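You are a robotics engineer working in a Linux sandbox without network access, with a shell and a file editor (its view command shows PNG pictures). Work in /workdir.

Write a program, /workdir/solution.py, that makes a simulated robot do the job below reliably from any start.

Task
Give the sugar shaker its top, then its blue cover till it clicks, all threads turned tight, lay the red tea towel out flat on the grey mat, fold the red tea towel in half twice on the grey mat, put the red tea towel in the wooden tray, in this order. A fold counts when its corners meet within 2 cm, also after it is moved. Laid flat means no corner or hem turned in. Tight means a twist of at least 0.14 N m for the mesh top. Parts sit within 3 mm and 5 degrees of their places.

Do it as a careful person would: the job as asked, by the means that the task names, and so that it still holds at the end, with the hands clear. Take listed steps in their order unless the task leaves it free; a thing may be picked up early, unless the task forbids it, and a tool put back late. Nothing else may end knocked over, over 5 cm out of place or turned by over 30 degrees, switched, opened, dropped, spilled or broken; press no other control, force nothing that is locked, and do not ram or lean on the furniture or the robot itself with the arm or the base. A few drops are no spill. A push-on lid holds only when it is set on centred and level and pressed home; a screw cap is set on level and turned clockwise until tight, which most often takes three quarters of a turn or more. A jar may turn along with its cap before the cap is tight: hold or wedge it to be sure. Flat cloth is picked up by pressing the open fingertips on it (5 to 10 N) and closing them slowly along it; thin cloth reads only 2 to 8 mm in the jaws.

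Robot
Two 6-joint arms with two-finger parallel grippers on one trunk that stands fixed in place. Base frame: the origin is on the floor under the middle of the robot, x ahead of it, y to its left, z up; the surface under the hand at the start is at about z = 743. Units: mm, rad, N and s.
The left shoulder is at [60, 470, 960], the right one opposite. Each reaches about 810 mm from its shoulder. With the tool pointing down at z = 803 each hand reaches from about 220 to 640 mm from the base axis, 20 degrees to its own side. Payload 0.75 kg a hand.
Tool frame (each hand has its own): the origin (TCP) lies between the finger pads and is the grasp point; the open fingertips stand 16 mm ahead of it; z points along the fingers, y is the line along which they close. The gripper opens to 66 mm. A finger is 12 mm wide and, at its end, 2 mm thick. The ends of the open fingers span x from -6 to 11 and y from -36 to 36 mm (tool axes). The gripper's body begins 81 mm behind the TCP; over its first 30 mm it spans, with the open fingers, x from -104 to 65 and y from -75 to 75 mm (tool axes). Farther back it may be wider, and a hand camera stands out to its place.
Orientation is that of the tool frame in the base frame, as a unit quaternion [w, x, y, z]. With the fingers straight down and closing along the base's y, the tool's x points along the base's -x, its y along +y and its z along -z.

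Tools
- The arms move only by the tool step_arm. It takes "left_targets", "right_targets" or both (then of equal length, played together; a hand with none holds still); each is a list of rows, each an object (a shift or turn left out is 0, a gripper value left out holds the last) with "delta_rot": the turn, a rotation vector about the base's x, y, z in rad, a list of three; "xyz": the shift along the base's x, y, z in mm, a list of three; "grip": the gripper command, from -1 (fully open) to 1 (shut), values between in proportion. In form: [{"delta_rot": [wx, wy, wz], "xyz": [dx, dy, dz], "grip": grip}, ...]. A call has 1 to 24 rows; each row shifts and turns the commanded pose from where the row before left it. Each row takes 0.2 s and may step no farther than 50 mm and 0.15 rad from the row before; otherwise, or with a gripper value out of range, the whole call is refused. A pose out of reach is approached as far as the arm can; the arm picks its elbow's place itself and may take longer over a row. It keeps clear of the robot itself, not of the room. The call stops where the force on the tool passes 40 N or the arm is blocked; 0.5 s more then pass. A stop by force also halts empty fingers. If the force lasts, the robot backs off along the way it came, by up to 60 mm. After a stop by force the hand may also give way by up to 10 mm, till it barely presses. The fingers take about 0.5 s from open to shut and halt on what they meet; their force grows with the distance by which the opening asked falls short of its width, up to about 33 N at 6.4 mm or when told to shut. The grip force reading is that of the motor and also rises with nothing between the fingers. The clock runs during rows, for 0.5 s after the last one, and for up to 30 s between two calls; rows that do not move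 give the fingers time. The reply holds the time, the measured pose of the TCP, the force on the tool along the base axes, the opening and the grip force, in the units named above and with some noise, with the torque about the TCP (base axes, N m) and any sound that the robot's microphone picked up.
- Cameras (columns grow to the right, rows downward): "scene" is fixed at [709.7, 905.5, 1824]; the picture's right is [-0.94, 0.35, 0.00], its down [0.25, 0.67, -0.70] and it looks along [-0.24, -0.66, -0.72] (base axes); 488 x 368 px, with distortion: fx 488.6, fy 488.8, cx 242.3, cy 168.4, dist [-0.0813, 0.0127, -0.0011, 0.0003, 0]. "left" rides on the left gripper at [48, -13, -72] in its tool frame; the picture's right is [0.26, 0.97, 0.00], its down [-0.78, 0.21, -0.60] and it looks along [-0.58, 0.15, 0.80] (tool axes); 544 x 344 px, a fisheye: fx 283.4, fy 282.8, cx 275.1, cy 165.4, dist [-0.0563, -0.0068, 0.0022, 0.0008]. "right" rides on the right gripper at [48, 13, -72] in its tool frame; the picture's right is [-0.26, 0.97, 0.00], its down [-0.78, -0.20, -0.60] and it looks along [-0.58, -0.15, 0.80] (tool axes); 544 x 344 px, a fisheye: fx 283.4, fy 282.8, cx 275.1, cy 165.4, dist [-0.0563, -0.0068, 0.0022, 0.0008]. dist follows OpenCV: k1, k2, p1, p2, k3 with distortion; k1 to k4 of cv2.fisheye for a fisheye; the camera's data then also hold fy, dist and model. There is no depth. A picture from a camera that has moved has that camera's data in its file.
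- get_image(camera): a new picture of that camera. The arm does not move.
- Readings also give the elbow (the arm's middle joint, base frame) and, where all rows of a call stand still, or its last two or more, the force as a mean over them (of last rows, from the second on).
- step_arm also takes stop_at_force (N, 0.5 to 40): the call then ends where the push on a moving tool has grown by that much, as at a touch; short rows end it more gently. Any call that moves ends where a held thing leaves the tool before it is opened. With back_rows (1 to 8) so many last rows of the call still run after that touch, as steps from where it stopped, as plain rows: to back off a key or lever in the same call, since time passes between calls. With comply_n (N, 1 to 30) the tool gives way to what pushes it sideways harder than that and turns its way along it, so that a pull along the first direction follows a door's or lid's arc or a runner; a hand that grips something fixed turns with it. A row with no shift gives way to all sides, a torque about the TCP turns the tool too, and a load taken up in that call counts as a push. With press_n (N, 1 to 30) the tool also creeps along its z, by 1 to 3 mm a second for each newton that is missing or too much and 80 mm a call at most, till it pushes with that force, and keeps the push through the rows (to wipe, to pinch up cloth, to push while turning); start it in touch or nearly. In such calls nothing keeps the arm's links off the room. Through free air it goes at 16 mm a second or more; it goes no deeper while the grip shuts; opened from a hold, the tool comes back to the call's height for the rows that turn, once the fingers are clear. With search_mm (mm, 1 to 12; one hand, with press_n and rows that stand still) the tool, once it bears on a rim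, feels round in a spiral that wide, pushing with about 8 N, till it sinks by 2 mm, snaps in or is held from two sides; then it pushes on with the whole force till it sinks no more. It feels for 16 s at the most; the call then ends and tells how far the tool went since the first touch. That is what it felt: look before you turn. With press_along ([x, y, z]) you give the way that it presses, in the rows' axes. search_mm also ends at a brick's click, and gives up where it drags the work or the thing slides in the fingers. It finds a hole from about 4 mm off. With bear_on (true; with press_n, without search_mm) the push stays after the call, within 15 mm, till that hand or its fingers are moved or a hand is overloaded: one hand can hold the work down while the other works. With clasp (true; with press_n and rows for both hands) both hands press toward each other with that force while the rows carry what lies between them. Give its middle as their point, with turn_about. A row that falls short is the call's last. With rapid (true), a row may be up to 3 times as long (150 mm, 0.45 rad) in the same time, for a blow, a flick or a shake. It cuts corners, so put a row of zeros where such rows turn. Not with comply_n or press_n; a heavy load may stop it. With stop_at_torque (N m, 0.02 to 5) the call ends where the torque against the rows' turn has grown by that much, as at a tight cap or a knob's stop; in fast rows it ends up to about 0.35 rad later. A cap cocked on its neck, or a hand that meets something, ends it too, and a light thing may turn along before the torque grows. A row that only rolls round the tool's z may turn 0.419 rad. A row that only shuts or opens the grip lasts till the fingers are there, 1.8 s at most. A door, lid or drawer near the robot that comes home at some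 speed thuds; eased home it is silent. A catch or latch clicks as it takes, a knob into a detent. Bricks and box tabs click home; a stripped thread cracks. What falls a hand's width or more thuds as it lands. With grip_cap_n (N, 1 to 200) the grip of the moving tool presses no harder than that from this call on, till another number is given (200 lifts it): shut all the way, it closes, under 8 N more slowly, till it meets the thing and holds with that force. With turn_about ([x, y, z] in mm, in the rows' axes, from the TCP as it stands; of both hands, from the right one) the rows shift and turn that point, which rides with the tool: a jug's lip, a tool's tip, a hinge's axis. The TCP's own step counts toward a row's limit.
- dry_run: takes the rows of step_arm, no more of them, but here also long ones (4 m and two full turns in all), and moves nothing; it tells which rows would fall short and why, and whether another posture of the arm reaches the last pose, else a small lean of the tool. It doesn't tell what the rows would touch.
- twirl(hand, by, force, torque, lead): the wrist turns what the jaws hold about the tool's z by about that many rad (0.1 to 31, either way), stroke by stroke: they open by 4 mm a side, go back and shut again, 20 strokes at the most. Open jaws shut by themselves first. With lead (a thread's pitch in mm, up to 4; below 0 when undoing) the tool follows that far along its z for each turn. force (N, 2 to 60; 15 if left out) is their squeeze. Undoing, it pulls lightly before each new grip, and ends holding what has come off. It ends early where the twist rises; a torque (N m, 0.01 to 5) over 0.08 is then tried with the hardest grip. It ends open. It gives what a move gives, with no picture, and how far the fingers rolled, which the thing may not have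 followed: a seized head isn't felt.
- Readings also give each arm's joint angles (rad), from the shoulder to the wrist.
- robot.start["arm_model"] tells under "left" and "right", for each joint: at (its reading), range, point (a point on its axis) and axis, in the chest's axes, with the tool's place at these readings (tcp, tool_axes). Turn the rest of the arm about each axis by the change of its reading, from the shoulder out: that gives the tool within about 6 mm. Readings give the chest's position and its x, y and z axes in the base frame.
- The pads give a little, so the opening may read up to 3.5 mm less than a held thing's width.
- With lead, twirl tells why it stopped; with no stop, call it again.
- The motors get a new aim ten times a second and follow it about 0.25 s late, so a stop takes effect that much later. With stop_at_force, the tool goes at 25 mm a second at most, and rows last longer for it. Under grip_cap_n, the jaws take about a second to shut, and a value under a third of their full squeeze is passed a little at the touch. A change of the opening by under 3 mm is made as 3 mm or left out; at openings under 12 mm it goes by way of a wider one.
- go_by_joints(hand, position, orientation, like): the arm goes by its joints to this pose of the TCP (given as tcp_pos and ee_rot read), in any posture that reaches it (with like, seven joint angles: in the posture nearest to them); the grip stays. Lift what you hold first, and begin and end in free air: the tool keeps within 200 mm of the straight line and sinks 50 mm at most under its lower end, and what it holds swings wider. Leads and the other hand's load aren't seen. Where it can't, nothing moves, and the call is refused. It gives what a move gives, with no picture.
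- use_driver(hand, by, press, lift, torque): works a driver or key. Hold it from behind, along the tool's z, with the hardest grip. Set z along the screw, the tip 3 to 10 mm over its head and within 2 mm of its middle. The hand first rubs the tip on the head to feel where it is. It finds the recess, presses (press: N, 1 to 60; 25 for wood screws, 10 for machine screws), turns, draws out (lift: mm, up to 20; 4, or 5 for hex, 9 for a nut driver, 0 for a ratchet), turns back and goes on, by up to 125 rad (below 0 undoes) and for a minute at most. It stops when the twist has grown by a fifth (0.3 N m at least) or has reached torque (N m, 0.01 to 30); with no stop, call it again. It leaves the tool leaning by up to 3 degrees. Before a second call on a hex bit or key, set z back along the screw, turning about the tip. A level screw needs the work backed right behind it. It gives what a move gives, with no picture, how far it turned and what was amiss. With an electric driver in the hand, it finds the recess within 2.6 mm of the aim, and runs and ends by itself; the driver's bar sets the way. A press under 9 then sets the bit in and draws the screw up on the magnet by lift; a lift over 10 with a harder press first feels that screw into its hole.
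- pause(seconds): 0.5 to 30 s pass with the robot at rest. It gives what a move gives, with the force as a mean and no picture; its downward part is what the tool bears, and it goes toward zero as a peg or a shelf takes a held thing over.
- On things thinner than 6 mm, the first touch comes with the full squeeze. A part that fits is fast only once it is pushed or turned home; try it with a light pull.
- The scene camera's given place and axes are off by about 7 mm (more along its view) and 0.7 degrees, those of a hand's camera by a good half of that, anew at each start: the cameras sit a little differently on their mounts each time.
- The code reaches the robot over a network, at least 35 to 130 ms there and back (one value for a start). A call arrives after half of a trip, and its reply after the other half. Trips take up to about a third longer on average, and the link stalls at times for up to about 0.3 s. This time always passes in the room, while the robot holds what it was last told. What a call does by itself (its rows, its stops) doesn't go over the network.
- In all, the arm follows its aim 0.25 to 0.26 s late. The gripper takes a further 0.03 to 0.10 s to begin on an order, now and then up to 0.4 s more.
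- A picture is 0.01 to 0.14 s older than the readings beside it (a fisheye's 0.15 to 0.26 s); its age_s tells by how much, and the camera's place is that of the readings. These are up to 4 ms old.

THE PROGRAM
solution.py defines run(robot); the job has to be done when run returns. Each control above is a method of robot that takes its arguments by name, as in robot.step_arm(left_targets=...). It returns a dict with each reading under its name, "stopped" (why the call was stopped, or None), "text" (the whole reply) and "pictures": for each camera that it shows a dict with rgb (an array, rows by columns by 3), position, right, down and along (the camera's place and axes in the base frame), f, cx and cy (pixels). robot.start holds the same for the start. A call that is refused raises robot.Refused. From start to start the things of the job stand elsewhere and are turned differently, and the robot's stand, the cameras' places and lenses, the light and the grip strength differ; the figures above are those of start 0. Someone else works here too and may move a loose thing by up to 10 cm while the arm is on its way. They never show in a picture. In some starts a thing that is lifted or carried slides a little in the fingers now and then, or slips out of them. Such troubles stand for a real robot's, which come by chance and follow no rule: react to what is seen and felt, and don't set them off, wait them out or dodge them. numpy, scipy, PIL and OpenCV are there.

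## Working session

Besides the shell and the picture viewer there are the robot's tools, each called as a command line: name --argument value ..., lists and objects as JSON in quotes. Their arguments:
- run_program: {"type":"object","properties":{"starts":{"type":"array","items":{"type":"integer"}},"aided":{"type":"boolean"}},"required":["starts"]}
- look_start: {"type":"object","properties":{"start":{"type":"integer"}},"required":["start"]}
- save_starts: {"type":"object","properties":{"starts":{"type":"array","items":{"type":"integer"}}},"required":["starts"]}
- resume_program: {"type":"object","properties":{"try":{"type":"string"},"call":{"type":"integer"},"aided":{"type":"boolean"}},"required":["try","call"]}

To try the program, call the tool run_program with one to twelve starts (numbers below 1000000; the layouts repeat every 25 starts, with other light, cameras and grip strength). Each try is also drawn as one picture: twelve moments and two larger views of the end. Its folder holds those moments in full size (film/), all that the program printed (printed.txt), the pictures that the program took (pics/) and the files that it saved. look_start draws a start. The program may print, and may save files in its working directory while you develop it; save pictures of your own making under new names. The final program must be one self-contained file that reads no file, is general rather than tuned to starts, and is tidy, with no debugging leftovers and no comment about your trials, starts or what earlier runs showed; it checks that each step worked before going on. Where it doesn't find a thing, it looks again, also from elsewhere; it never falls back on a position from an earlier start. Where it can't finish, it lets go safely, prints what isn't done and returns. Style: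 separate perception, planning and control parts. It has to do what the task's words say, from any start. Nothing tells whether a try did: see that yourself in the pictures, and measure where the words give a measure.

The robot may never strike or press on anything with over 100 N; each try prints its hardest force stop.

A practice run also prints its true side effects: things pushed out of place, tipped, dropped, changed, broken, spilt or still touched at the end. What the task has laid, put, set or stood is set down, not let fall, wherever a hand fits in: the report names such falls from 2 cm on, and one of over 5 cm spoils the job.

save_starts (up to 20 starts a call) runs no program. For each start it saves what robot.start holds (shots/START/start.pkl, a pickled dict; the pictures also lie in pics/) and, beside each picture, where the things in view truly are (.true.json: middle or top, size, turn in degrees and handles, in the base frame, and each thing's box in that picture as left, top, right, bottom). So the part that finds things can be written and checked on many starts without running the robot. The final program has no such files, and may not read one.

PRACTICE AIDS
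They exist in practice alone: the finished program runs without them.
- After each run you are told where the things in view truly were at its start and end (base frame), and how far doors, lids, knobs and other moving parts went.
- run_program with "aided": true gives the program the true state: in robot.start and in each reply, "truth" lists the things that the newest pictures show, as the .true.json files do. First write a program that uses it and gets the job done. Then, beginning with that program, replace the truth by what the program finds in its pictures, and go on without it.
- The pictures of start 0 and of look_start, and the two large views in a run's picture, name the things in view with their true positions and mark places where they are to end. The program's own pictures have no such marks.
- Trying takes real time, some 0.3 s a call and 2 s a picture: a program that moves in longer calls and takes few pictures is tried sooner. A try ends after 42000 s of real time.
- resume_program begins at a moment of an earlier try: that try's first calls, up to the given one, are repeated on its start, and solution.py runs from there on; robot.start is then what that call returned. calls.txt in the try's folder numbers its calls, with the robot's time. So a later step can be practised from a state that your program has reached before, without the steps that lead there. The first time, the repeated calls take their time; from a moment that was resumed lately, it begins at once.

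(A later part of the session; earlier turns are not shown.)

```bash
cd /workdir && cat src/70_spread.py
```

```text
# ======================================================================================
# Planning: spreading the towel
# ======================================================================================

HANG_POINT = np.array([390.0, 0.0, 1310.0])
HANGING_ROLL = -2.6
CATCH_Z = 860.0
FIRST_DROP = 330.0
LONGEST_DROP = 475.0
CATCH_INSET = 20.0
CORNER_OPENING = 44.0
BEFORE_TABLE = -205.0
MAT_MARGIN = 16.0
DOG_EAR = 10.5
STRETCH_INSET = 22.0
STRETCH_FORCE = 3.0
OVERDRAW = np.array([6.0, 8.0])

# A hold on a corner: the angle from the tool's azimuth to the corner's bisector, how far inside the long and the short
# hem it is, and whether the cloth is pinched up into a ridge.
Hold = collections.namedtuple("Hold", "angle inset ridged")
CAUGHT = Hold(0.0, np.array([13.0, 20.0]), False)


def side_by_side(x, y, z, span, lean):
    return {hand: facing(hand, [x, y + SIDE[hand] * span / 2, z], lean) for hand in HANDS}


def hanging(hand, inward, roll, place=HANG_POINT, lean=1.4):
    """A hand that holds the towel up, rolled as far as the wrist goes so that a corner caught from below hangs unbent."""
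    roll += 0.27 * abs(roll) * (inward - 0.92)
    return tip_pose(place, tool_pose(np.zeros(3), -SIDE[hand] * inward, lean, -SIDE[hand] * roll))


def half_hanging(arm, roll, goal):
    """The pose half way between holding the towel from above and hanging it up, half way to the goal."""
    return hanging(arm.hand, 0.8, 0.6 * roll, (arm.tip + goal) / 2, 0.9)


def catch_lowest_corner(rig, holder, roll, drop):
    """Takes the hanging towel's lowest corner edge-on with the free hand; gives its distance from the grip."""
    catcher, grip = other(holder), HANG_POINT.copy()

    def turns(share):
        return np.radians(10 + 85 * share), np.radians(80 + 40 * share)

    def towel_frame(share):
        return frame(grip, turn(-SIDE[holder] * turns(share)[0] * UP))

    def holder_pose(share):
        return hanging(holder, turns(share)[0], roll, grip)

    def catching(share, tip, setback):
        pose = facing(catcher, carry(towel_frame(share), tip) + CATCH_INSET * UP, 1.3, turns(share)[1])
        return shifted(pose, -setback * unit(at_height(pose[:3, 2], 0)))

    def watching(share, tip, swing, distance):
        pose = facing(catcher, np.zeros(3), 0.95, turns(share)[1] + swing)
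        eye = carry(towel_frame(share), tip) + 50 * UP - distance * unit(at_height(pose[:3, 2], 0))
        return shifted(pose, eye - carry(pose, rig.calibration.seats[catcher][:3, 3]))

    def sightings(tip, stations, distance):
        """Looks from stations (share of the turn, swing round the tip); gives the tip and the sheet's heading."""
        eyes, guesses, widths = [], [], []
        for share, swing in stations:
            for further in (0.0, 50.0):
                aim = at_height(np.clip(tip, -70, 70), np.clip(tip[2] - further, -LONGEST_DROP - 15, -200))
                carry_cloth(rig, {holder: holder_pose(share), catcher: watching(share, aim, swing, distance + further)},
                            [holder], rest=6)
                camera, to_towel = rig.look(catcher, hide_arms=False), inverse(towel_frame(share))
                found = lowest_tip(camera, at_height(carry(towel_frame(share), aim), grip[2]))
                if found is not None:
                    eyes.append(carry(to_towel, camera.position))
                    guesses.append(carry(to_towel, found[0]))
                    widths.append(found[1] / length(found[0] - camera.position))
                    tip = meeting_point(eyes, guesses)
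                    break
        if len(eyes) < 2 or length(tip[:2]) > 200 or not 150 < -tip[2] < LONGEST_DROP + 50:
            raise Failure("the hanging towel's lowest corner was not seen")
        return tip, sheet_heading([heading(tip - eye) for eye in eyes], np.array(widths) * length(tip - np.array(eyes)))

    rig.hold_still([catcher], [OPEN])
    tip, sheet = sightings(-drop * UP, [(share, 0.0) for share in (0.9, 0.5, 0.1)], 270.0)
    edge_on = min(np.linspace(0, 1, 21), key=lambda share: abs(np.sin(SIDE[holder] * sum(turns(share)) - sheet)))
    crosswise = np.clip(edge_on + (0.6 if edge_on < 0.5 else -0.6), 0, 1)
    grip[2] = np.clip(CATCH_Z - tip[2], grip[2] - 100, grip[2])
    for share in (edge_on, edge_on, crosswise, crosswise):
        while share > 0.5 and not rig.arms[catcher].reaches(watching(share, tip, 0.0, 230.0)):
            share -= 0.05
        swing = 0.38 if share < 0.42 and rig.arms[catcher].reaches(watching(share, tip, 0.38, 250.0)) else -0.38
        carry_cloth(rig, {holder: holder_pose(share), catcher: watching(share, tip, swing, 250.0)}, [holder], rest=4)
        tip = sightings(tip, [(share, swing), (share, 0.0)], 230.0)[0]
        rig.move({catcher: catching(share, tip, 110.0)})
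        rig.settle({catcher: [catching(share, tip, 70.0), catching(share, tip, -18.0)]}, tolerance=4.0, speed=120.0)
        rig.hold_still([catcher], [SHUT])
        if holds_cloth(rig.arms[catcher]):
            rig.arms[catcher].hold = CAUGHT
            return length(tip)
        rig.hold_still([catcher], [OPEN])
        rig.move({catcher: catching(share, tip, 110.0)})
    raise Failure("the hanging towel's lowest corner was missed")


def bring_level(rig, holder, roll, span):
    """Brings both hands, each with its corner, to the same height."""
    catcher, level = other(holder), side_by_side(HANG_POINT[0], 0.0, 1100.0, 0.75 * span, 0.3)
    carry_cloth(rig, through({holder: half_hanging(rig.arms[holder], roll, level[holder][:3, 3]),
                              catcher: blend(rig.arms[catcher].pose, level[catcher], 0.5)}, level), HANDS)


def hand_over(rig, holder, roll):
    """Leaves the towel to the other hand, which hangs it up."""
    taker, aside = other(holder), facing(holder, [HANG_POINT[0], SIDE[holder] * 300, 1080], 0.6)
    rig.hold_still([holder], [OPEN])
    carry_cloth(rig, {holder: aside}, [taker])
    carry_cloth(rig, {taker: [half_hanging(rig.arms[taker], roll, HANG_POINT), hanging(taker, 1.5, roll)]}, [taker])


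def holding_corner(arm, tip, inward):
    """The pose in which a held corner points along a level direction into the towel."""
    return arm.leaned(tip, tool_pose(np.zeros(3), heading(inward) - arm.hold.angle))


def pinch_corners(rig, end, corners):
    """Pinches corners of the far (end 1) or near (-1) long hem along that hem, while the inner fingers stay put."""
    poses, shifts = {}, {}
    for hand, corner in corners.items():
        hem, side = (level_direction(heading(corner.inward) + sign * end * SIDE[hand] * np.pi / 4) for sign in (1, -1))
        poses[hand] = pinch_pose(rig.arms[hand], corner.tip + (9 * side + (5 + CORNER_OPENING / 2) * hem)[:2], heading(hem))
        shifts[hand] = CORNER_OPENING / 2 * hem
    if not pinch(rig, poses, CORNER_OPENING, shifts=shifts):
        return False
    for hand, corner in corners.items():
        azimuth = heading(poses[hand][:3, 1]) - np.pi / 2
        rig.arms[hand].hold = Hold(heading(corner.inward) - azimuth, np.array([11.0, CORNER_OPENING + 5]), True)
    return True


def take_corner(rig, hand, corner, ends=(1, 1, 1)):
    """Pinches a corner after a close look at it; the ends say along which of its hems each try closes."""
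    for end in ends:
        corner = ClothMap(look_down(rig, {hand: corner.tip + 30 * corner.inward}, 200.0)).corner(corner.tip, corner.inward)
        if pinch_corners(rig, end, {hand: corner}):
            return
    raise Failure("the fingers closed without the towel")


def lift_towel(rig, cloth):
    """Picks the towel up, a heap by its middle and else by a corner, and hangs it up; gives the hand and the drop."""
    hand, drop = nearest_hand(rig, cloth.centre), FIRST_DROP
    retire(rig, [other(hand)])
    cloth = ClothMap(cloth.cameras + look_twice(rig, hand, cloth.centre, 320.0), MAT_Z + 10)
    if cloth.share < 0.04:
        raise Failure("the towel is not where it was seen")
    if cloth.share > 0.48 or not pinch(rig, {hand: pinch_inside(cloth, rig.arms[hand], 44.0)}, 44.0):
        hand, corner = min(itertools.product(HANDS, cloth.corners().values()),
                           key=lambda pair: pair[1].bluntness + ((rig.arms[pair[0]].distance(pair[1].tip) - 420) / 50) ** 2)
        retire(rig, [other(hand)])
        take_corner(rig, hand, corner, (1, -1, 1))
        drop = LONGEST_DROP
    arm = rig.arms[hand]
    carry_cloth(rig, {hand: [lifted(rig, [hand], 130.0)[hand],
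                             facing(hand, at_height((arm.tip + HANG_POINT) / 2, 1150.0), 1.0, 1.2),
                             hanging(hand, 1.5, 0.0)]}, [hand])
    return hand, drop


def lay_diagonal(rig, span):
    """Draws the towel by its taut diagonal onto the mat, so that both free corners show; the hands keep hold."""
    x, y = rig.calibration.mat[0] - MAT_SIZE[0] / 2 + MAT_MARGIN, max(rig.calibration.mat[1], 0.0)

    def station(x, height):
        return {hand: holding_corner(arm, [x, y + SIDE[hand] * (span - 4) / 2, MAT_Z + height], [0, -SIDE[hand]])
                for hand, arm in rig.arms.items()}

    carry_cloth(rig, through(station(450.0, 320.0), station(600.0, 275.0)), HANDS, rest=2)
    carry_cloth(rig, through(station(570.0, 235.0), station(x + 60, 40.0), station(x, 14.0)), HANDS, speed=140.0, rest=2)


def flaps(camera, grips):
    """Of a towel doubled between two grips: the free end of each hand's long hem, and how surely its flap is on top."""
    long, short = TOWEL_SIZE[::-1] ** 2 / length(TOWEL_SIZE)
    ends, scores = {}, dict.fromkeys(HANDS, 0.0)
    for hand in HANDS:
        along = unit(grips[other(hand)] - grips[hand])
        across = SIDE[hand] * np.array([-along[1], along[0]])
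        held = grips[hand] - CATCH_INSET * along
        try:
            ends[hand] = ClothMap([camera]).corner(held + long * along + 0.92 * np.sqrt(long * short) * across,
                                                   -across - 0.2 * along, 90.0)
        except Failure:
            continue
        hem = ends[hand].tip - held
        scores[hand] = stripes_along(camera, held + 0.28 * hem, held + 0.68 * hem, -SIDE[hand] * unit([-hem[1], hem[0]]))
    return ends, scores


def take_upper_flap(rig, favoured):
    """Moves one hand from the laid diagonal to the free corner on top; gives the other hand and whether it worked."""
    grips = {hand: arm.tip[:2] for hand, arm in rig.arms.items()}
    scores = flaps(rig.look("scene"), grips)[1]
    keeper = max(HANDS, key=lambda hand: scores[hand] + 0.1 * (hand == favoured))
    free = other(keeper)
    let_go(rig, [free], 44.0)
    ends, scores = flaps(look_down(rig, {free: (grips[free] + grips[keeper]) / 2 + [110.0, 0.0]}, 300.0)[0], grips)
    if keeper not in ends or scores[keeper] < scores[free]:
        return keeper, False
    take_corner(rig, free, ends[keeper])
    return keeper, True


def take_long_hem(rig, holder, drop):
    """Changes hands at the hanging towel's lowest corner till a diagonal is held, and from it gets a long hem."""
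    roll, favoured = 0.0, None
    for count in range(7):
        span = catch_lowest_corner(rig, holder, roll, drop)
        bring_level(rig, holder, roll, span)
        holder = other(holder)
        if count and span > TOWEL_SIZE[1] + 30:
            lay_diagonal(rig, min(span, LONGEST_DROP) - CATCH_INSET)
            holder, taken = take_upper_flap(rig, favoured)
            if taken:
                return
            favoured = other(holder)
            carry_cloth(rig, lifted(rig, [holder], 200.0), [holder])
        roll, drop = HANGING_ROLL, LONGEST_DROP
        hand_over(rig, other(holder), roll)
    raise Failure("no long hem of the towel was caught")


def towel_place(rig):
    """The frame of the spread towel's middle: on the mat, as near to the robot's middle as its margin lets it."""
    slack, mat = (MAT_SIZE - TOWEL_SIZE) / 2 - MAT_MARGIN, mat_frame(rig.calibration.mat)
    return mat @ frame([-slack[0], np.clip(-mat[1, 3], -slack[1], slack[1]), 0.0])


def lay_by_hem(rig, end):
    """Hangs the towel up by the held hem and draws it out flat: by the far hem over the table's edge, or by the near one."""
    place, finish = towel_place(rig), end * TOWEL_SIZE[0] / 2

    def station(x, height):
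        return {hand: holding_corner(arm, carry(place, [x - end * arm.hold.inset[0],
                                                        SIDE[hand] * (TOWEL_SIZE[1] / 2 - arm.hold.inset[1]), height]),
                                     [-end, -SIDE[hand]])
                for hand, arm in rig.arms.items()}

    carry_cloth(rig, through(lifted(rig, HANDS, 70.0), station(-20.0, 230.0), station(-20.0, 310.0)), HANDS)
    if end > 0:
        route = [(BEFORE_TABLE + 12, 300.0), (BEFORE_TABLE + 12, 70.0), (BEFORE_TABLE + 120, 50.0)]
    else:
        route = [(min(220.0, 650.0 - place[0, 3]), 285.0), (125.0, 245.0), (40.0, 185.0)]
    carry_cloth(rig, through(*[station(*point) for point in route + [(finish - 30 * end, 35.0), (finish, 12.0)]]), HANDS,
                speed=140.0)
    rig.settle(station(finish, 4.0), tolerance=3.0, speed=60.0)
    rig.hold_still(HANDS, [grip_for(12.0)])
    slide_fingers(rig, {hand: arm.hold.ridged * SIDE[hand] * CORNER_OPENING / 2 * place[:3, 1] for hand, arm in rig.arms.items()},
                  12.0, CORNER_OPENING + 4, 2.0, 8)
    rig.move(lifted(rig, HANDS, 80.0), speed=120.0)


def find_towel(rig):
    """A rough map of the towel: by the scene camera, or else by the hands' cameras."""
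    retire(rig, HANDS)
    for y in (None, 420.0, 200.0):
        cameras = ([rig.look("scene")] if y is None else
                   look_down(rig, {hand: np.array([470.0, SIDE[hand] * y]) for hand in HANDS}, 380.0))
        try:
            cloth = ClothMap(cameras, MAT_Z + 15)
        except Failure:
            continue
        if cloth.share > 0.07:
            return cloth
    raise Failure("the red towel was not found")


def survey(rig, place, *stations):
    """Maps the towel from above; each station gives a point of the place's frame for each hand that looks."""
    rise(rig, list(stations[0]), 860.0)
    return ClothMap([camera for station in stations for camera in
                     look_down(rig, {hand: carry(place, [*point, 0.0]) for hand, point in station.items()}, 230.0)])


def bluntest(corners):
    return max(corner.bluntness for corner in corners.values())


def lies_flat(rig, cloth, corners):
    """Whether the towel fills its whole rectangle, and that on the mat."""
    place, miss = fit_rectangle(corners, TOWEL_SIZE)
    tips = carry(inverse(mat_frame(rig.calibration.mat)), [at_height(corner.tip, MAT_Z) for corner in corners.values()])
    return (miss < 7.5 and bluntest(corners) < DOG_EAR and cloth.dent(place, TOWEL_SIZE) < 10.5
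            and np.all(np.abs(tips[:, :2]) < MAT_SIZE / 2 + 12))


def hem_flaws(corners):
    """For both long hems: how much is missing of their length and of their corners."""
    return {end: abs(size - TOWEL_SIZE[1]) + max(corners[end, hand].bluntness for hand in HANDS)
            for end, size in zip((1, -1), side_lengths(corners)[1])}


def stretch_diagonal(rig, corners):
    """Draws the ends of the slacker diagonal apart under the fingertips."""
    end = min((1, -1), key=lambda end: length(corners[end, "left"].tip - corners[-end, "right"].tip))
    place, poses, shifts = blend(fit_rectangle(corners, TOWEL_SIZE)[0], towel_place(rig), 0.25), {}, {}
    for hand, arm in rig.arms.items():
        corner, signs = corners[end * SIDE[hand], hand], np.array([end, 1.0]) * SIDE[hand]
        point = at_height(corner.tip + STRETCH_INSET * corner.inward, MAT_Z + 3)
        poses[hand] = arm.leaned(point, upright(arm, point))
        shifts[hand] = carry(place, [*signs * (TOWEL_SIZE / 2 + OVERDRAW), 0.0]) - at_height(corner.tip, MAT_Z)
    touch_down(rig, poses, 0.0, STRETCH_FORCE)
    slide_fingers(rig, shifts, 0.0, 0.0, STRETCH_FORCE)
    rig.move(lifted(rig, HANDS, 80.0), speed=120.0)


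def smooth_towel(rig):
    """Stretches the opened towel, or lays it anew by its better hem, till it is flat; gives its corners, or None."""
    end, lays, pulls = 1, 0, 0
    while True:
        cloth = survey(rig, towel_place(rig), *({hand: (x, SIDE[hand] * y) for hand in HANDS} for x, y in ((115, 185), (-125, 165))))
        corners = cloth.corners()
        if lies_flat(rig, cloth, corners):
            return corners
        if pulls < (3 if bluntest(corners) < DOG_EAR else 1) and fit_rectangle(corners, TOWEL_SIZE)[1] < 30:
            stretch_diagonal(rig, corners)
            pulls += 1
            continue
        flaws = hem_flaws(corners)
        end = end if flaws[end] + 8 < flaws[-end] else -end
        if lays == 3 or flaws[end] > 45:
            return None
        lays, pulls = lays + 1, 0
        if pinch_corners(rig, end, {hand: corners[end, hand] for hand in HANDS}):
            lay_by_hem(rig, end)


def spread_towel(rig):
    """Lays the towel out flat on the mat; gives its corners."""
    for count in range(3):
        cloth = find_towel(rig)
        if count or cloth.share < 0.8 or length(cloth.centre - towel_place(rig)[:2, 3]) > 60:
            take_long_hem(rig, *lift_towel(rig, cloth))
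            lay_by_hem(rig, 1)
        corners = smooth_towel(rig)
        if corners is not None:
            return corners
    raise Failure("the towel did not come to lie flat")


def put_towel_down(rig):
    """Lays the towel on the mat if a hand holds it up, lets go and takes the hands away."""
    idle, arm = sorted(rig.arms.values(), key=lambda arm: (holds_cloth(arm), arm.tip[2]))
    hand, place = arm.hand, towel_place(rig)
    rig.hold_still([idle.hand], [OPEN])
    retire(rig, [idle.hand])
    if holds_cloth(arm) and arm.tip[2] > MAT_Z + 30:
        rise(rig, [hand], 1100.0)
        rig.roll(hand, -arm.joints[5])
        route = [at_height(place[:3, 3] * [0.9, 0, 0], 1100.0), carry(place, [0.0, SIDE[hand] * 160, 15.0])]
        rig.move({hand: [arm.leaned(point, upright(arm, point)) for point in route]}, speed=170.0)
    rig.hold_still([hand], [OPEN])
    retire(rig, HANDS)
```

```bash
cd /workdir && cat src/00_head.py src/50_control.py src/68_cloth.py
```

```text
"""Assemble the sugar shaker, then spread, fold and put away the red tea towel."""
import collections
import contextlib
import copy
import itertools
import re

import cv2
import numpy as np
from scipy.optimize import least_squares
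from scipy.spatial.transform import Rotation

HANDS = ("left", "right")
SIDE = {"left": 1.0, "right": -1.0}
AHEAD, LEFT, UP = np.eye(3)

# Sizes of the things and heights of the surfaces, in mm.
TABLE_Z = 740.0
MAT_Z = 743.0
MAT_SIZE = np.array([350.0, 480.0])
TABLE_AREA = (220.0, 860.0, -720.0, 700.0)
TOWEL_SIZE = np.array([280.0, 410.0])
TRAY_SIZE = np.array([280.0, 220.0])
TRAY_FLOOR_Z = 745.0
TRAY_RIM_Z = 765.0

# The hand, in the tool's frame: the point between the fingertips, one finger from its inner face outward,
# and balls (centre and radius) that enclose the whole.
TIP = np.array([3.0, 0.0, 15.0])
FINGER_HULL = np.array([[-3, -1, 15], [10, -1, 15], [10, 3, 15], [-3, 3, 15], [-10, -1, -60], [22, -1, -55],
                        [24, 14, -25], [28, 26, -45], [30, 29, -70], [-10, -1, -80]], float)
HAND_BALLS = np.array([[0, 25, -5, 28], [0, -25, -5, 28], [0, 35, -45, 38], [0, -35, -45, 38], [0, 45, -95, 48],
                       [0, -45, -95, 48], [-75, 0, -105, 52], [50, 0, -85, 42], [0, 0, -150, 60]], float)


class Failure(Exception):
    """A step could not be finished."""


# ======================================================================================
# Geometry
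# ======================================================================================

def turn(vector):
    return cv2.Rodrigues(np.asarray(vector, float))[0]


def turn_vector(matrix):
    return Rotation.from_matrix(matrix).as_rotvec()


def unit(vector):
    vector = np.asarray(vector, float)
    return vector / np.maximum(np.linalg.norm(vector, axis=-1, keepdims=True), 1e-9)


def length(vector):
    return np.linalg.norm(vector, axis=-1)


def heading(vector):
    return float(np.arctan2(vector[1], vector[0]))


def level_direction(angle):
    return np.array([np.cos(angle), np.sin(angle), 0.0])


def wrap(angle):
    return (angle + np.pi) % (2 * np.pi) - np.pi


def at_height(point, z):
    return np.array([point[0], point[1], z], float)


def frame(position, axes=np.eye(3)):
    pose = np.eye(4)
    pose[:3, :3] = axes
    pose[:3, 3] = position
    return pose


def inverse(pose):
    return frame(-pose[:3, :3].T @ pose[:3, 3], pose[:3, :3].T)


def carry(pose, points):
    return np.asarray(points, float) @ pose[:3, :3].T + pose[:3, 3]


def shifted(pose, shift):
    return frame(pose[:3, 3] + shift, pose[:3, :3])


def blend(start, end, share):
    axes = turn(share * turn_vector(end[:3, :3] @ start[:3, :3].T)) @ start[:3, :3]
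    return frame(start[:3, 3] + share * (end[:3, 3] - start[:3, 3]), axes)


def pose_gap(start, end):
    """Distance and angle between two poses."""
    return length(end[:3, 3] - start[:3, 3]), length(turn_vector(end[:3, :3] @ start[:3, :3].T))


def tool_pose(position, azimuth, lean=0.0, roll=0.0):
    """The fingers point down, lean toward the azimuth and close across it."""
    axes = turn(azimuth * UP) @ turn([0, -lean, 0]) @ np.diag([-1.0, 1.0, -1.0]) @ turn(roll * UP)
    return frame(position, axes)


def tip_pose(tip, axes):
    """The pose with these axes that puts the fingertips at a point."""
    return frame(np.asarray(tip, float) - axes[:3, :3] @ TIP, axes[:3, :3])


def other(hand):
    return HANDS[1 - HANDS.index(hand)]


class Chain:
    """Kinematics of one arm."""

    JOINTS = [0, 1, 3, 4, 5, 6]
    STRAIGHTEST_ELBOW = 0.45

    def __init__(self, model, chest):
        self.home = np.array(model["at"])[self.JOINTS]
        self.points = np.array(model["point"])[self.JOINTS] + chest
        self.axes = unit(np.array(model["axis"])[self.JOINTS])
        self.limits = np.array(model["range"])[self.JOINTS].T
        self.limits[0, 2] = self.STRAIGHTEST_ELBOW
        tool_axes = Rotation.from_matrix(np.array(model["tool_axes"]).T).as_matrix()
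        self.tool = frame(np.array(model["tcp"]) + chest, tool_axes)
        self.shoulder = self.points[1]

    def links(self, joints):
        """The tool's pose and, for each joint, its axis and a point on it."""
        pose, axes, points = np.eye(4), [], []
        for axis, point, angle in zip(self.axes, self.points, joints - self.home):
            axes.append(pose[:3, :3] @ axis)
            points.append(carry(pose, point))
            rotation = turn(axis * angle)
            pose = pose @ frame(point - rotation @ point, rotation)
        return pose @ self.tool, np.array(axes), np.array(points)

    def pose(self, joints):
        return self.links(joints)[0]

    def solve(self, goal, joints):
        """Joint angles near the given ones that reach the goal, and the miss in mm."""
        for _ in range(40):
            pose, axes, points = self.links(joints)
            error = np.r_[goal[:3, 3] - pose[:3, 3], 200 * turn_vector(goal[:3, :3] @ pose[:3, :3].T)]
            if length(error) < 0.05:
                break
            jacobian = np.hstack([np.cross(axes, pose[:3, 3] - points), 200 * axes])
            step = np.linalg.solve(jacobian @ jacobian.T + 25 * np.eye(6), jacobian @ error)
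            joints = np.clip(joints + step * min(1.0, 0.4 / np.abs(step).max()), *self.limits)
        return joints, length(error)


# ======================================================================================
# Control
# ======================================================================================

OPEN, SHUT = -1.0, 1.0
FULL_OPENING = 66.0
ROW_TIME = 0.2
PRESS_LEAD = 10.0


def grip_for(opening):
    return float(np.clip(1 - 2 * opening / FULL_OPENING, OPEN, SHUT))


def read_pose(reply, hand):
    w, x, y, z = reply[hand + "_ee_rot"]
    return frame(reply[hand + "_tcp_pos"], Rotation.from_quat([x, y, z, w]).as_matrix())


class Arm:
    """One arm: its true pose, and commands that make up for its joints' friction and sag."""

    def __init__(self, hand, calibration):
        self.hand, self.calibration, self.chain = hand, calibration, calibration.chains[hand]
        self.lead = np.zeros(6)
        self.joints = None
        self.hold = None

    def read(self, reply):
        self.joints = np.array(reply[self.hand + "_joint angles"])[Chain.JOINTS]
        self.reading = read_pose(reply, self.hand)
        self.opening = reply[self.hand + "_grip_width"]
        self.force = np.array(reply[self.hand + "_wrist_force"])
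        self.moment = np.array(reply[self.hand + "_moment"])

    @property
    def pose(self):
        return self.calibration.correction(self.hand, self.joints) @ self.reading

    @property
    def position(self):
        return self.pose[:3, 3]

    @property
    def tip(self):
        return carry(self.pose, TIP)

    def balls(self):
        """Centres and radii of balls that together enclose the arm."""
        joints = self.chain.links(self.joints + self.calibration.offsets[self.hand])[2]
        links = np.vstack([np.linspace(joints[1], joints[2], 7), np.linspace(joints[2], joints[4], 7)])
        return (np.vstack([links, carry(self.pose, HAND_BALLS[:, :3])]),
                np.r_[np.full(7, 65.0), np.full(7, 50.0), HAND_BALLS[:, 3]])

    def bearing(self, point):
        """The direction from this arm's shoulder to a point."""
        return heading(np.asarray(point)[:2] - self.chain.shoulder[:2])

    def distance(self, point):
        return length(np.asarray(point)[:2] - self.chain.shoulder[:2])

    def joints_for(self, goal):
        """Joint angles for a pose in the usual posture, and the miss in mm."""
        waist = self.chain.home[0] + self.chain.axes[0, 2] * wrap(self.bearing(goal[:3, 3])
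                                                                  - self.bearing(self.chain.points[4]))
        return self.chain.solve(goal, np.array([waist, 0.4, 1.5, 0.0, 1.1, 0.0]))

    def reaches(self, goal):
        joints, miss = self.joints_for(goal)
        return miss < 0.5 and joints[1] < 1.14 and joints[2] > 0.6 and abs(joints[5]) < 2.9

    def leaned(self, tip, axes):
        """The pose with the fingertips at a point, leaned outward from these axes as far as the reach asks."""
        hinge = np.cross(level_direction(self.bearing(tip)), UP)
        for lean in np.arange(0.0, 1.7, 0.05):
            pose = tip_pose(tip, turn(hinge * lean) @ axes[:3, :3])
            if self.reaches(pose):
                return pose
        raise Failure(f"a place is out of the {self.hand} arm's reach")

    def friction_and_sag(self, joints):
        radius = self.distance(self.chain.links(joints)[2][4])
        return (np.array([0.0025, 0.008 + 2.3e-5 * radius, 0.007, 0.0015, 0.003, 0.002]),
                np.array([0.0, 0.004 - 3.7e-5 * radius, -0.005, 0.0, 0.0, 0.0]))

    def rebase(self, push):
        """Notes that the robot has set its commanded pose this far beyond the measured one."""
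        command = self.chain.solve(shifted(self.chain.pose(self.joints), push), self.joints)[0]
        self.lead = command - self.joints - self.friction_and_sag(self.joints)[1]

    def rows(self, poses):
        """The shifts and turns, one for each pose, that take the tool through these true poses."""
        offsets = self.calibration.offsets[self.hand]
        joints, lead = self.joints, self.lead
        aim = self.chain.pose(joints + lead + self.friction_and_sag(joints)[1])
        steps = []
        for pose in poses:
            wanted = self.chain.solve(pose, joints + offsets)[0] - offsets
            friction, sag = self.friction_and_sag(wanted)
            lead = np.clip(lead + (wanted - joints) * np.maximum(friction / 0.002, 1.0), -friction, friction)
            command = self.chain.pose(wanted + lead + sag)
            steps.append(np.r_[command[:3, 3] - aim[:3, 3], turn_vector(command[:3, :3] @ aim[:3, :3].T)])
            joints, aim = wanted, command
        self.plan = (self.joints, joints, lead)
        return np.array(steps)

    def review(self):
        """Updates the joints' lead after the planned rows have run."""
        before, wanted, lead = self.plan
        friction = self.friction_and_sag(wanted)[0]
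        moved = self.joints - before
        sliding = (np.abs(moved) > 0.004) & (moved * lead > 0)
        self.lead = np.where(sliding, np.sign(lead) * friction,
                             np.clip(lead + wanted - self.joints, -friction, friction))


class Rig:
    """Both arms and the cameras, in true base coordinates."""

    def __init__(self, robot):
        self.robot, start = robot, robot.start
        chest = np.array(start["chest position"])
        chains = {hand: Chain(start["arm_model"][hand], chest) for hand in HANDS}
        seats = {hand: inverse(read_pose(start, hand)) @ Camera(start["pictures"][hand]).pose for hand in HANDS}
        self.calibration = Calibration(chains, seats)
        self.arms = {hand: Arm(hand, self.calibration) for hand in HANDS}
        self.steady = True
        self.clicked = False
        self.note(start)

    def call(self, control, **arguments):
        try:
            return getattr(self.robot, control)(**arguments)
        except self.robot.Refused as refusal:
            raise Failure(f"the robot refused a call: {refusal}") from refusal

    def note(self, reply):
        self.clicked |= any(line.startswith("heard") and ("snap" in line or "click" in line)
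                            for line in reply.get("text", "").splitlines())
        for arm in self.arms.values():
            arm.read(reply)
        return reply

    def pause(self, seconds=0.5):
        self.steady = True
        return self.note(self.call("pause", seconds=seconds))

    def shot(self, name):
        """An uncorrected picture with the joint angles that go with it."""
        if not self.steady:
            self.pause()
        camera = Camera(self.call("get_image", camera=name)["pictures"][name])
        if name == "scene":
            return name, camera, None
        camera.mask_fingers(camera.pose @ inverse(self.calibration.seat(name)), self.arms[name].opening)
        return name, camera, self.arms[name].joints

    def look(self, name, hide_arms=True):
        camera = self.calibration.corrected(*self.shot(name))
        for hand in HANDS:
            if hide_arms and hand != name:
                camera.mask_balls(*self.arms[hand].balls())
        return camera

    def send(self, rows, **options):
        """Plays rows (lists of dicts by hand) in as many calls as needed; ends at a stop."""
        count = len(next(iter(rows.values())))
        self.steady = False
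        for first in range(0, count, 24):
            targets = {hand + "_targets": part[first:first + 24] for hand, part in rows.items()}
            reply = self.note(self.call("step_arm", **targets, **options))
            if reply["stopped"]:
                break
        for arm in (self.arms[hand] for hand in rows):
            if reply["stopped"]:
                arm.rebase(np.zeros(3))
            elif "press_n" in options:
                arm.rebase(PRESS_LEAD * unit(options.get("press_along", arm.reading[:3, 2])))
        return reply

    def move(self, goals, speed=200.0, grip=None, rest=0, **options):
        """Moves hands in straight lines to a pose each, or through equally long lists of poses."""
        routes = {hand: [self.arms[hand].pose] + (goal if isinstance(goal, list) else [goal])
                  for hand, goal in goals.items()}
        poses = {hand: [] for hand in routes}
        for leg in range(1, len(next(iter(routes.values())))):
            gaps = np.array([pose_gap(route[leg - 1], route[leg]) for route in routes.values()]).max(0)
            count = max(1, int(np.ceil(max(gaps[0] / (speed * ROW_TIME), gaps[1] / min(0.13, speed / 600)) - 0.1)))
            for hand, route in routes.items():
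                poses[hand] += [blend(route[leg - 1], route[leg], (k + 1) / count) for k in range(count)]
        steps = {hand: self.arms[hand].rows(part) for hand, part in poses.items()}
        sizes = np.max([np.maximum(length(part[:, :3]) / 49.0, length(part[:, 3:]) / 0.147)
                        for part in steps.values()], axis=0)
        rows = {hand: [] for hand in steps}
        for hand, part in steps.items():
            for step, pieces in zip(part, np.maximum(np.ceil(sizes), 1).astype(int)):
                rows[hand] += [{"xyz": (step[:3] / pieces).tolist(), "delta_rot": (step[3:] / pieces).tolist()}] * pieces
            rows[hand] += [{"xyz": [0.0, 0.0, 0.0]}] * rest
            if grip is not None:
                rows[hand] = [dict(row, grip=grip) for row in rows[hand]]
        reply = self.send(rows, **options)
        for hand in routes:
            if not reply["stopped"] and "press_n" not in options:
                self.arms[hand].review()
        self.steady = rest >= 2 and not reply["stopped"]
        return reply

    def settle(self, goals, tolerance=1.5, speed=200.0, grip=None):
        """Moves hands to poses and corrects what is left of the way; gives the largest miss in mm."""
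        for attempt in range(4):
            self.move(goals, speed=speed if attempt == 0 else 50.0, grip=grip, rest=2)
            gaps = {hand: pose_gap(self.arms[hand].pose, goal[-1] if isinstance(goal, list) else goal)
                    for hand, goal in goals.items()}
            misses = {hand: max(gap[0], 100 * gap[1]) for hand, gap in gaps.items()}
            goals = {hand: goal[-1] if isinstance(goal, list) else goal
                     for hand, goal in goals.items() if misses[hand] > tolerance}
            if not goals:
                break
        return max(misses.values())

    def roll(self, hand, angle, step=0.4, **options):
        """Turns a tool about its own axis; positive is clockwise as the hand sees it."""
        count = max(1, int(np.ceil(abs(angle) / step)))
        row = {"delta_rot": (self.arms[hand].reading[:3, 2] * angle / count).tolist()}
        return self.send({hand: [row] * count}, **options)

    def untangle(self, hand, pose):
        """Takes an arm in free air to a pose by its joints, which restores the usual posture."""
        arm = self.arms[hand]
        x, y, z, w = Rotation.from_matrix(pose[:3, :3]).as_quat()
        like = np.insert(arm.joints_for(pose)[0], 2, 0.0)
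        self.note(self.call("go_by_joints", hand=hand, position=pose[:3, 3].tolist(), orientation=[w, x, y, z],
                            like=like.tolist()))
        self.steady = False
        arm.rebase(np.zeros(3))

    def hold_still(self, hands, grips, **options):
        """Rows without a shift, one for each grip value (None keeps the grip)."""
        rows = [{"xyz": [0.0, 0.0, 0.0]} if grip is None else {"grip": grip} for grip in grips]
        return self.send({hand: rows for hand in hands}, **options)

# ======================================================================================
# Planning: handling cloth
# ======================================================================================

PINCH_FORCE = 7.0
THINNEST_GRIP = 0.05
DOWN = [0.0, 0.0, -1.0]


def holds_cloth(arm):
    return THINNEST_GRIP < arm.opening < 25.0


def through(*stations):
    return {hand: [station[hand] for station in stations] for hand in stations[0]}


def pinch_pose(arm, point, closing):
    """Both fingertips on the table round a point, closing along a heading; None if out of reach."""
    azimuth = min(closing + np.pi / 2, closing - np.pi / 2, key=lambda angle: abs(wrap(angle - arm.bearing(point))))
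    for lean in np.arange(0.0, 0.85, 0.05):
        pose = tip_pose(at_height(point, MAT_Z + 2), tool_pose(np.zeros(3), azimuth, lean))
        if arm.reaches(pose) and arm.reaches(shifted(pose, 50 * UP)):
            return pose
    return None


def pinch_inside(cloth, arm, opening):
    """The pinch nearest to the middle of the towel that has both fingertips well on the cloth."""
    closing = arm.bearing(cloth.centre) + np.pi / 2
    offsets = np.mgrid[-90:91:3.0, -90:91:3.0].reshape(2, -1).T
    pads = np.array(list(itertools.product((-opening / 2, 0, opening / 2), (-4, 4))))
    depth = cloth.depth(cloth.centre + offsets[:, None] + pads @ turn(closing * UP)[:2, :2].T).min(1)
    return pinch_pose(arm, cloth.centre + offsets[np.argmin(length(offsets) + 5 * np.clip(12 - depth, 0, None))], closing)


def press_through(rig, rows, force):
    """Plays rows while pressing down, and goes on where cloth that shifts between the closing fingers ends a call."""
    while all(rows.values()):
        stop = re.search(r"row (\d+).*left the tool", rig.send(rows, press_n=force, press_along=DOWN)["stopped"] or "")
        if stop is None:
            break
        rows = {hand: part[max(int(stop[1]), 1):] for hand, part in rows.items()}


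def slide_fingers(rig, shifts, start, end, force, count=10):
    """Changes the opening slowly while the fingertips press down and each hand makes its shift."""
    openings = np.linspace(start, end, count + 1)[1:]
    press_through(rig, {hand: [{"xyz": (shift / count + 0.001 * UP).tolist(), "grip": grip_for(opening)} for opening in openings]
                        + [{"xyz": [0.0, 0.0, 0.0]}] * 2 for hand, shift in shifts.items()}, force)


def touch_down(rig, poses, opening, force):
    """Sets the fingertips on the cloth and presses."""
    if any(pose is None for pose in poses.values()):
        raise Failure("the towel lies out of reach")
    rig.move({hand: shifted(pose, 50 * UP) for hand, pose in poses.items()}, grip=grip_for(opening))
    rig.settle({hand: shifted(pose, 15 * UP) for hand, pose in poses.items()}, tolerance=2.5, speed=120.0)
    rig.move(poses, speed=60.0)
    rig.hold_still(list(poses), [None] * 3, press_n=force, press_along=DOWN)


def pinch(rig, poses, opening, force=PINCH_FORCE, shifts=None):
    """Presses the open fingertips on the cloth and closes them slowly along it; lets go again unless all hands hold it."""
    hands = list(poses)
    touch_down(rig, poses, opening, force)
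    slide_fingers(rig, shifts or dict.fromkeys(hands, np.zeros(3)), opening, 0.0, force)
    rig.hold_still(hands, [grip_for(max(rig.arms[hand].opening for hand in hands) + 4), SHUT, None])
    held = all(holds_cloth(rig.arms[hand]) for hand in hands)
    if not held:
        let_go(rig, hands, opening)
    return held


def carry_cloth(rig, goals, holding, speed=170.0, **options):
    """A move that fails if one of the holding hands loses the towel."""
    reply = rig.move(goals, speed=speed, **options)
    if not all(holds_cloth(rig.arms[hand]) for hand in holding):
        raise Failure("the towel slipped out of the fingers")
    if reply["stopped"]:
        rig.move({hand: goal[-1] if isinstance(goal, list) else goal for hand, goal in goals.items()}, speed=speed)


def lifted(rig, hands, height):
    return {hand: rig.arms[hand].leaned(rig.arms[hand].tip + height * UP, rig.arms[hand].pose) for hand in hands}


def let_go(rig, hands, opening):
    rig.hold_still(hands, [grip_for(opening)])
    rig.move(lifted(rig, hands, 80.0), speed=120.0)
```

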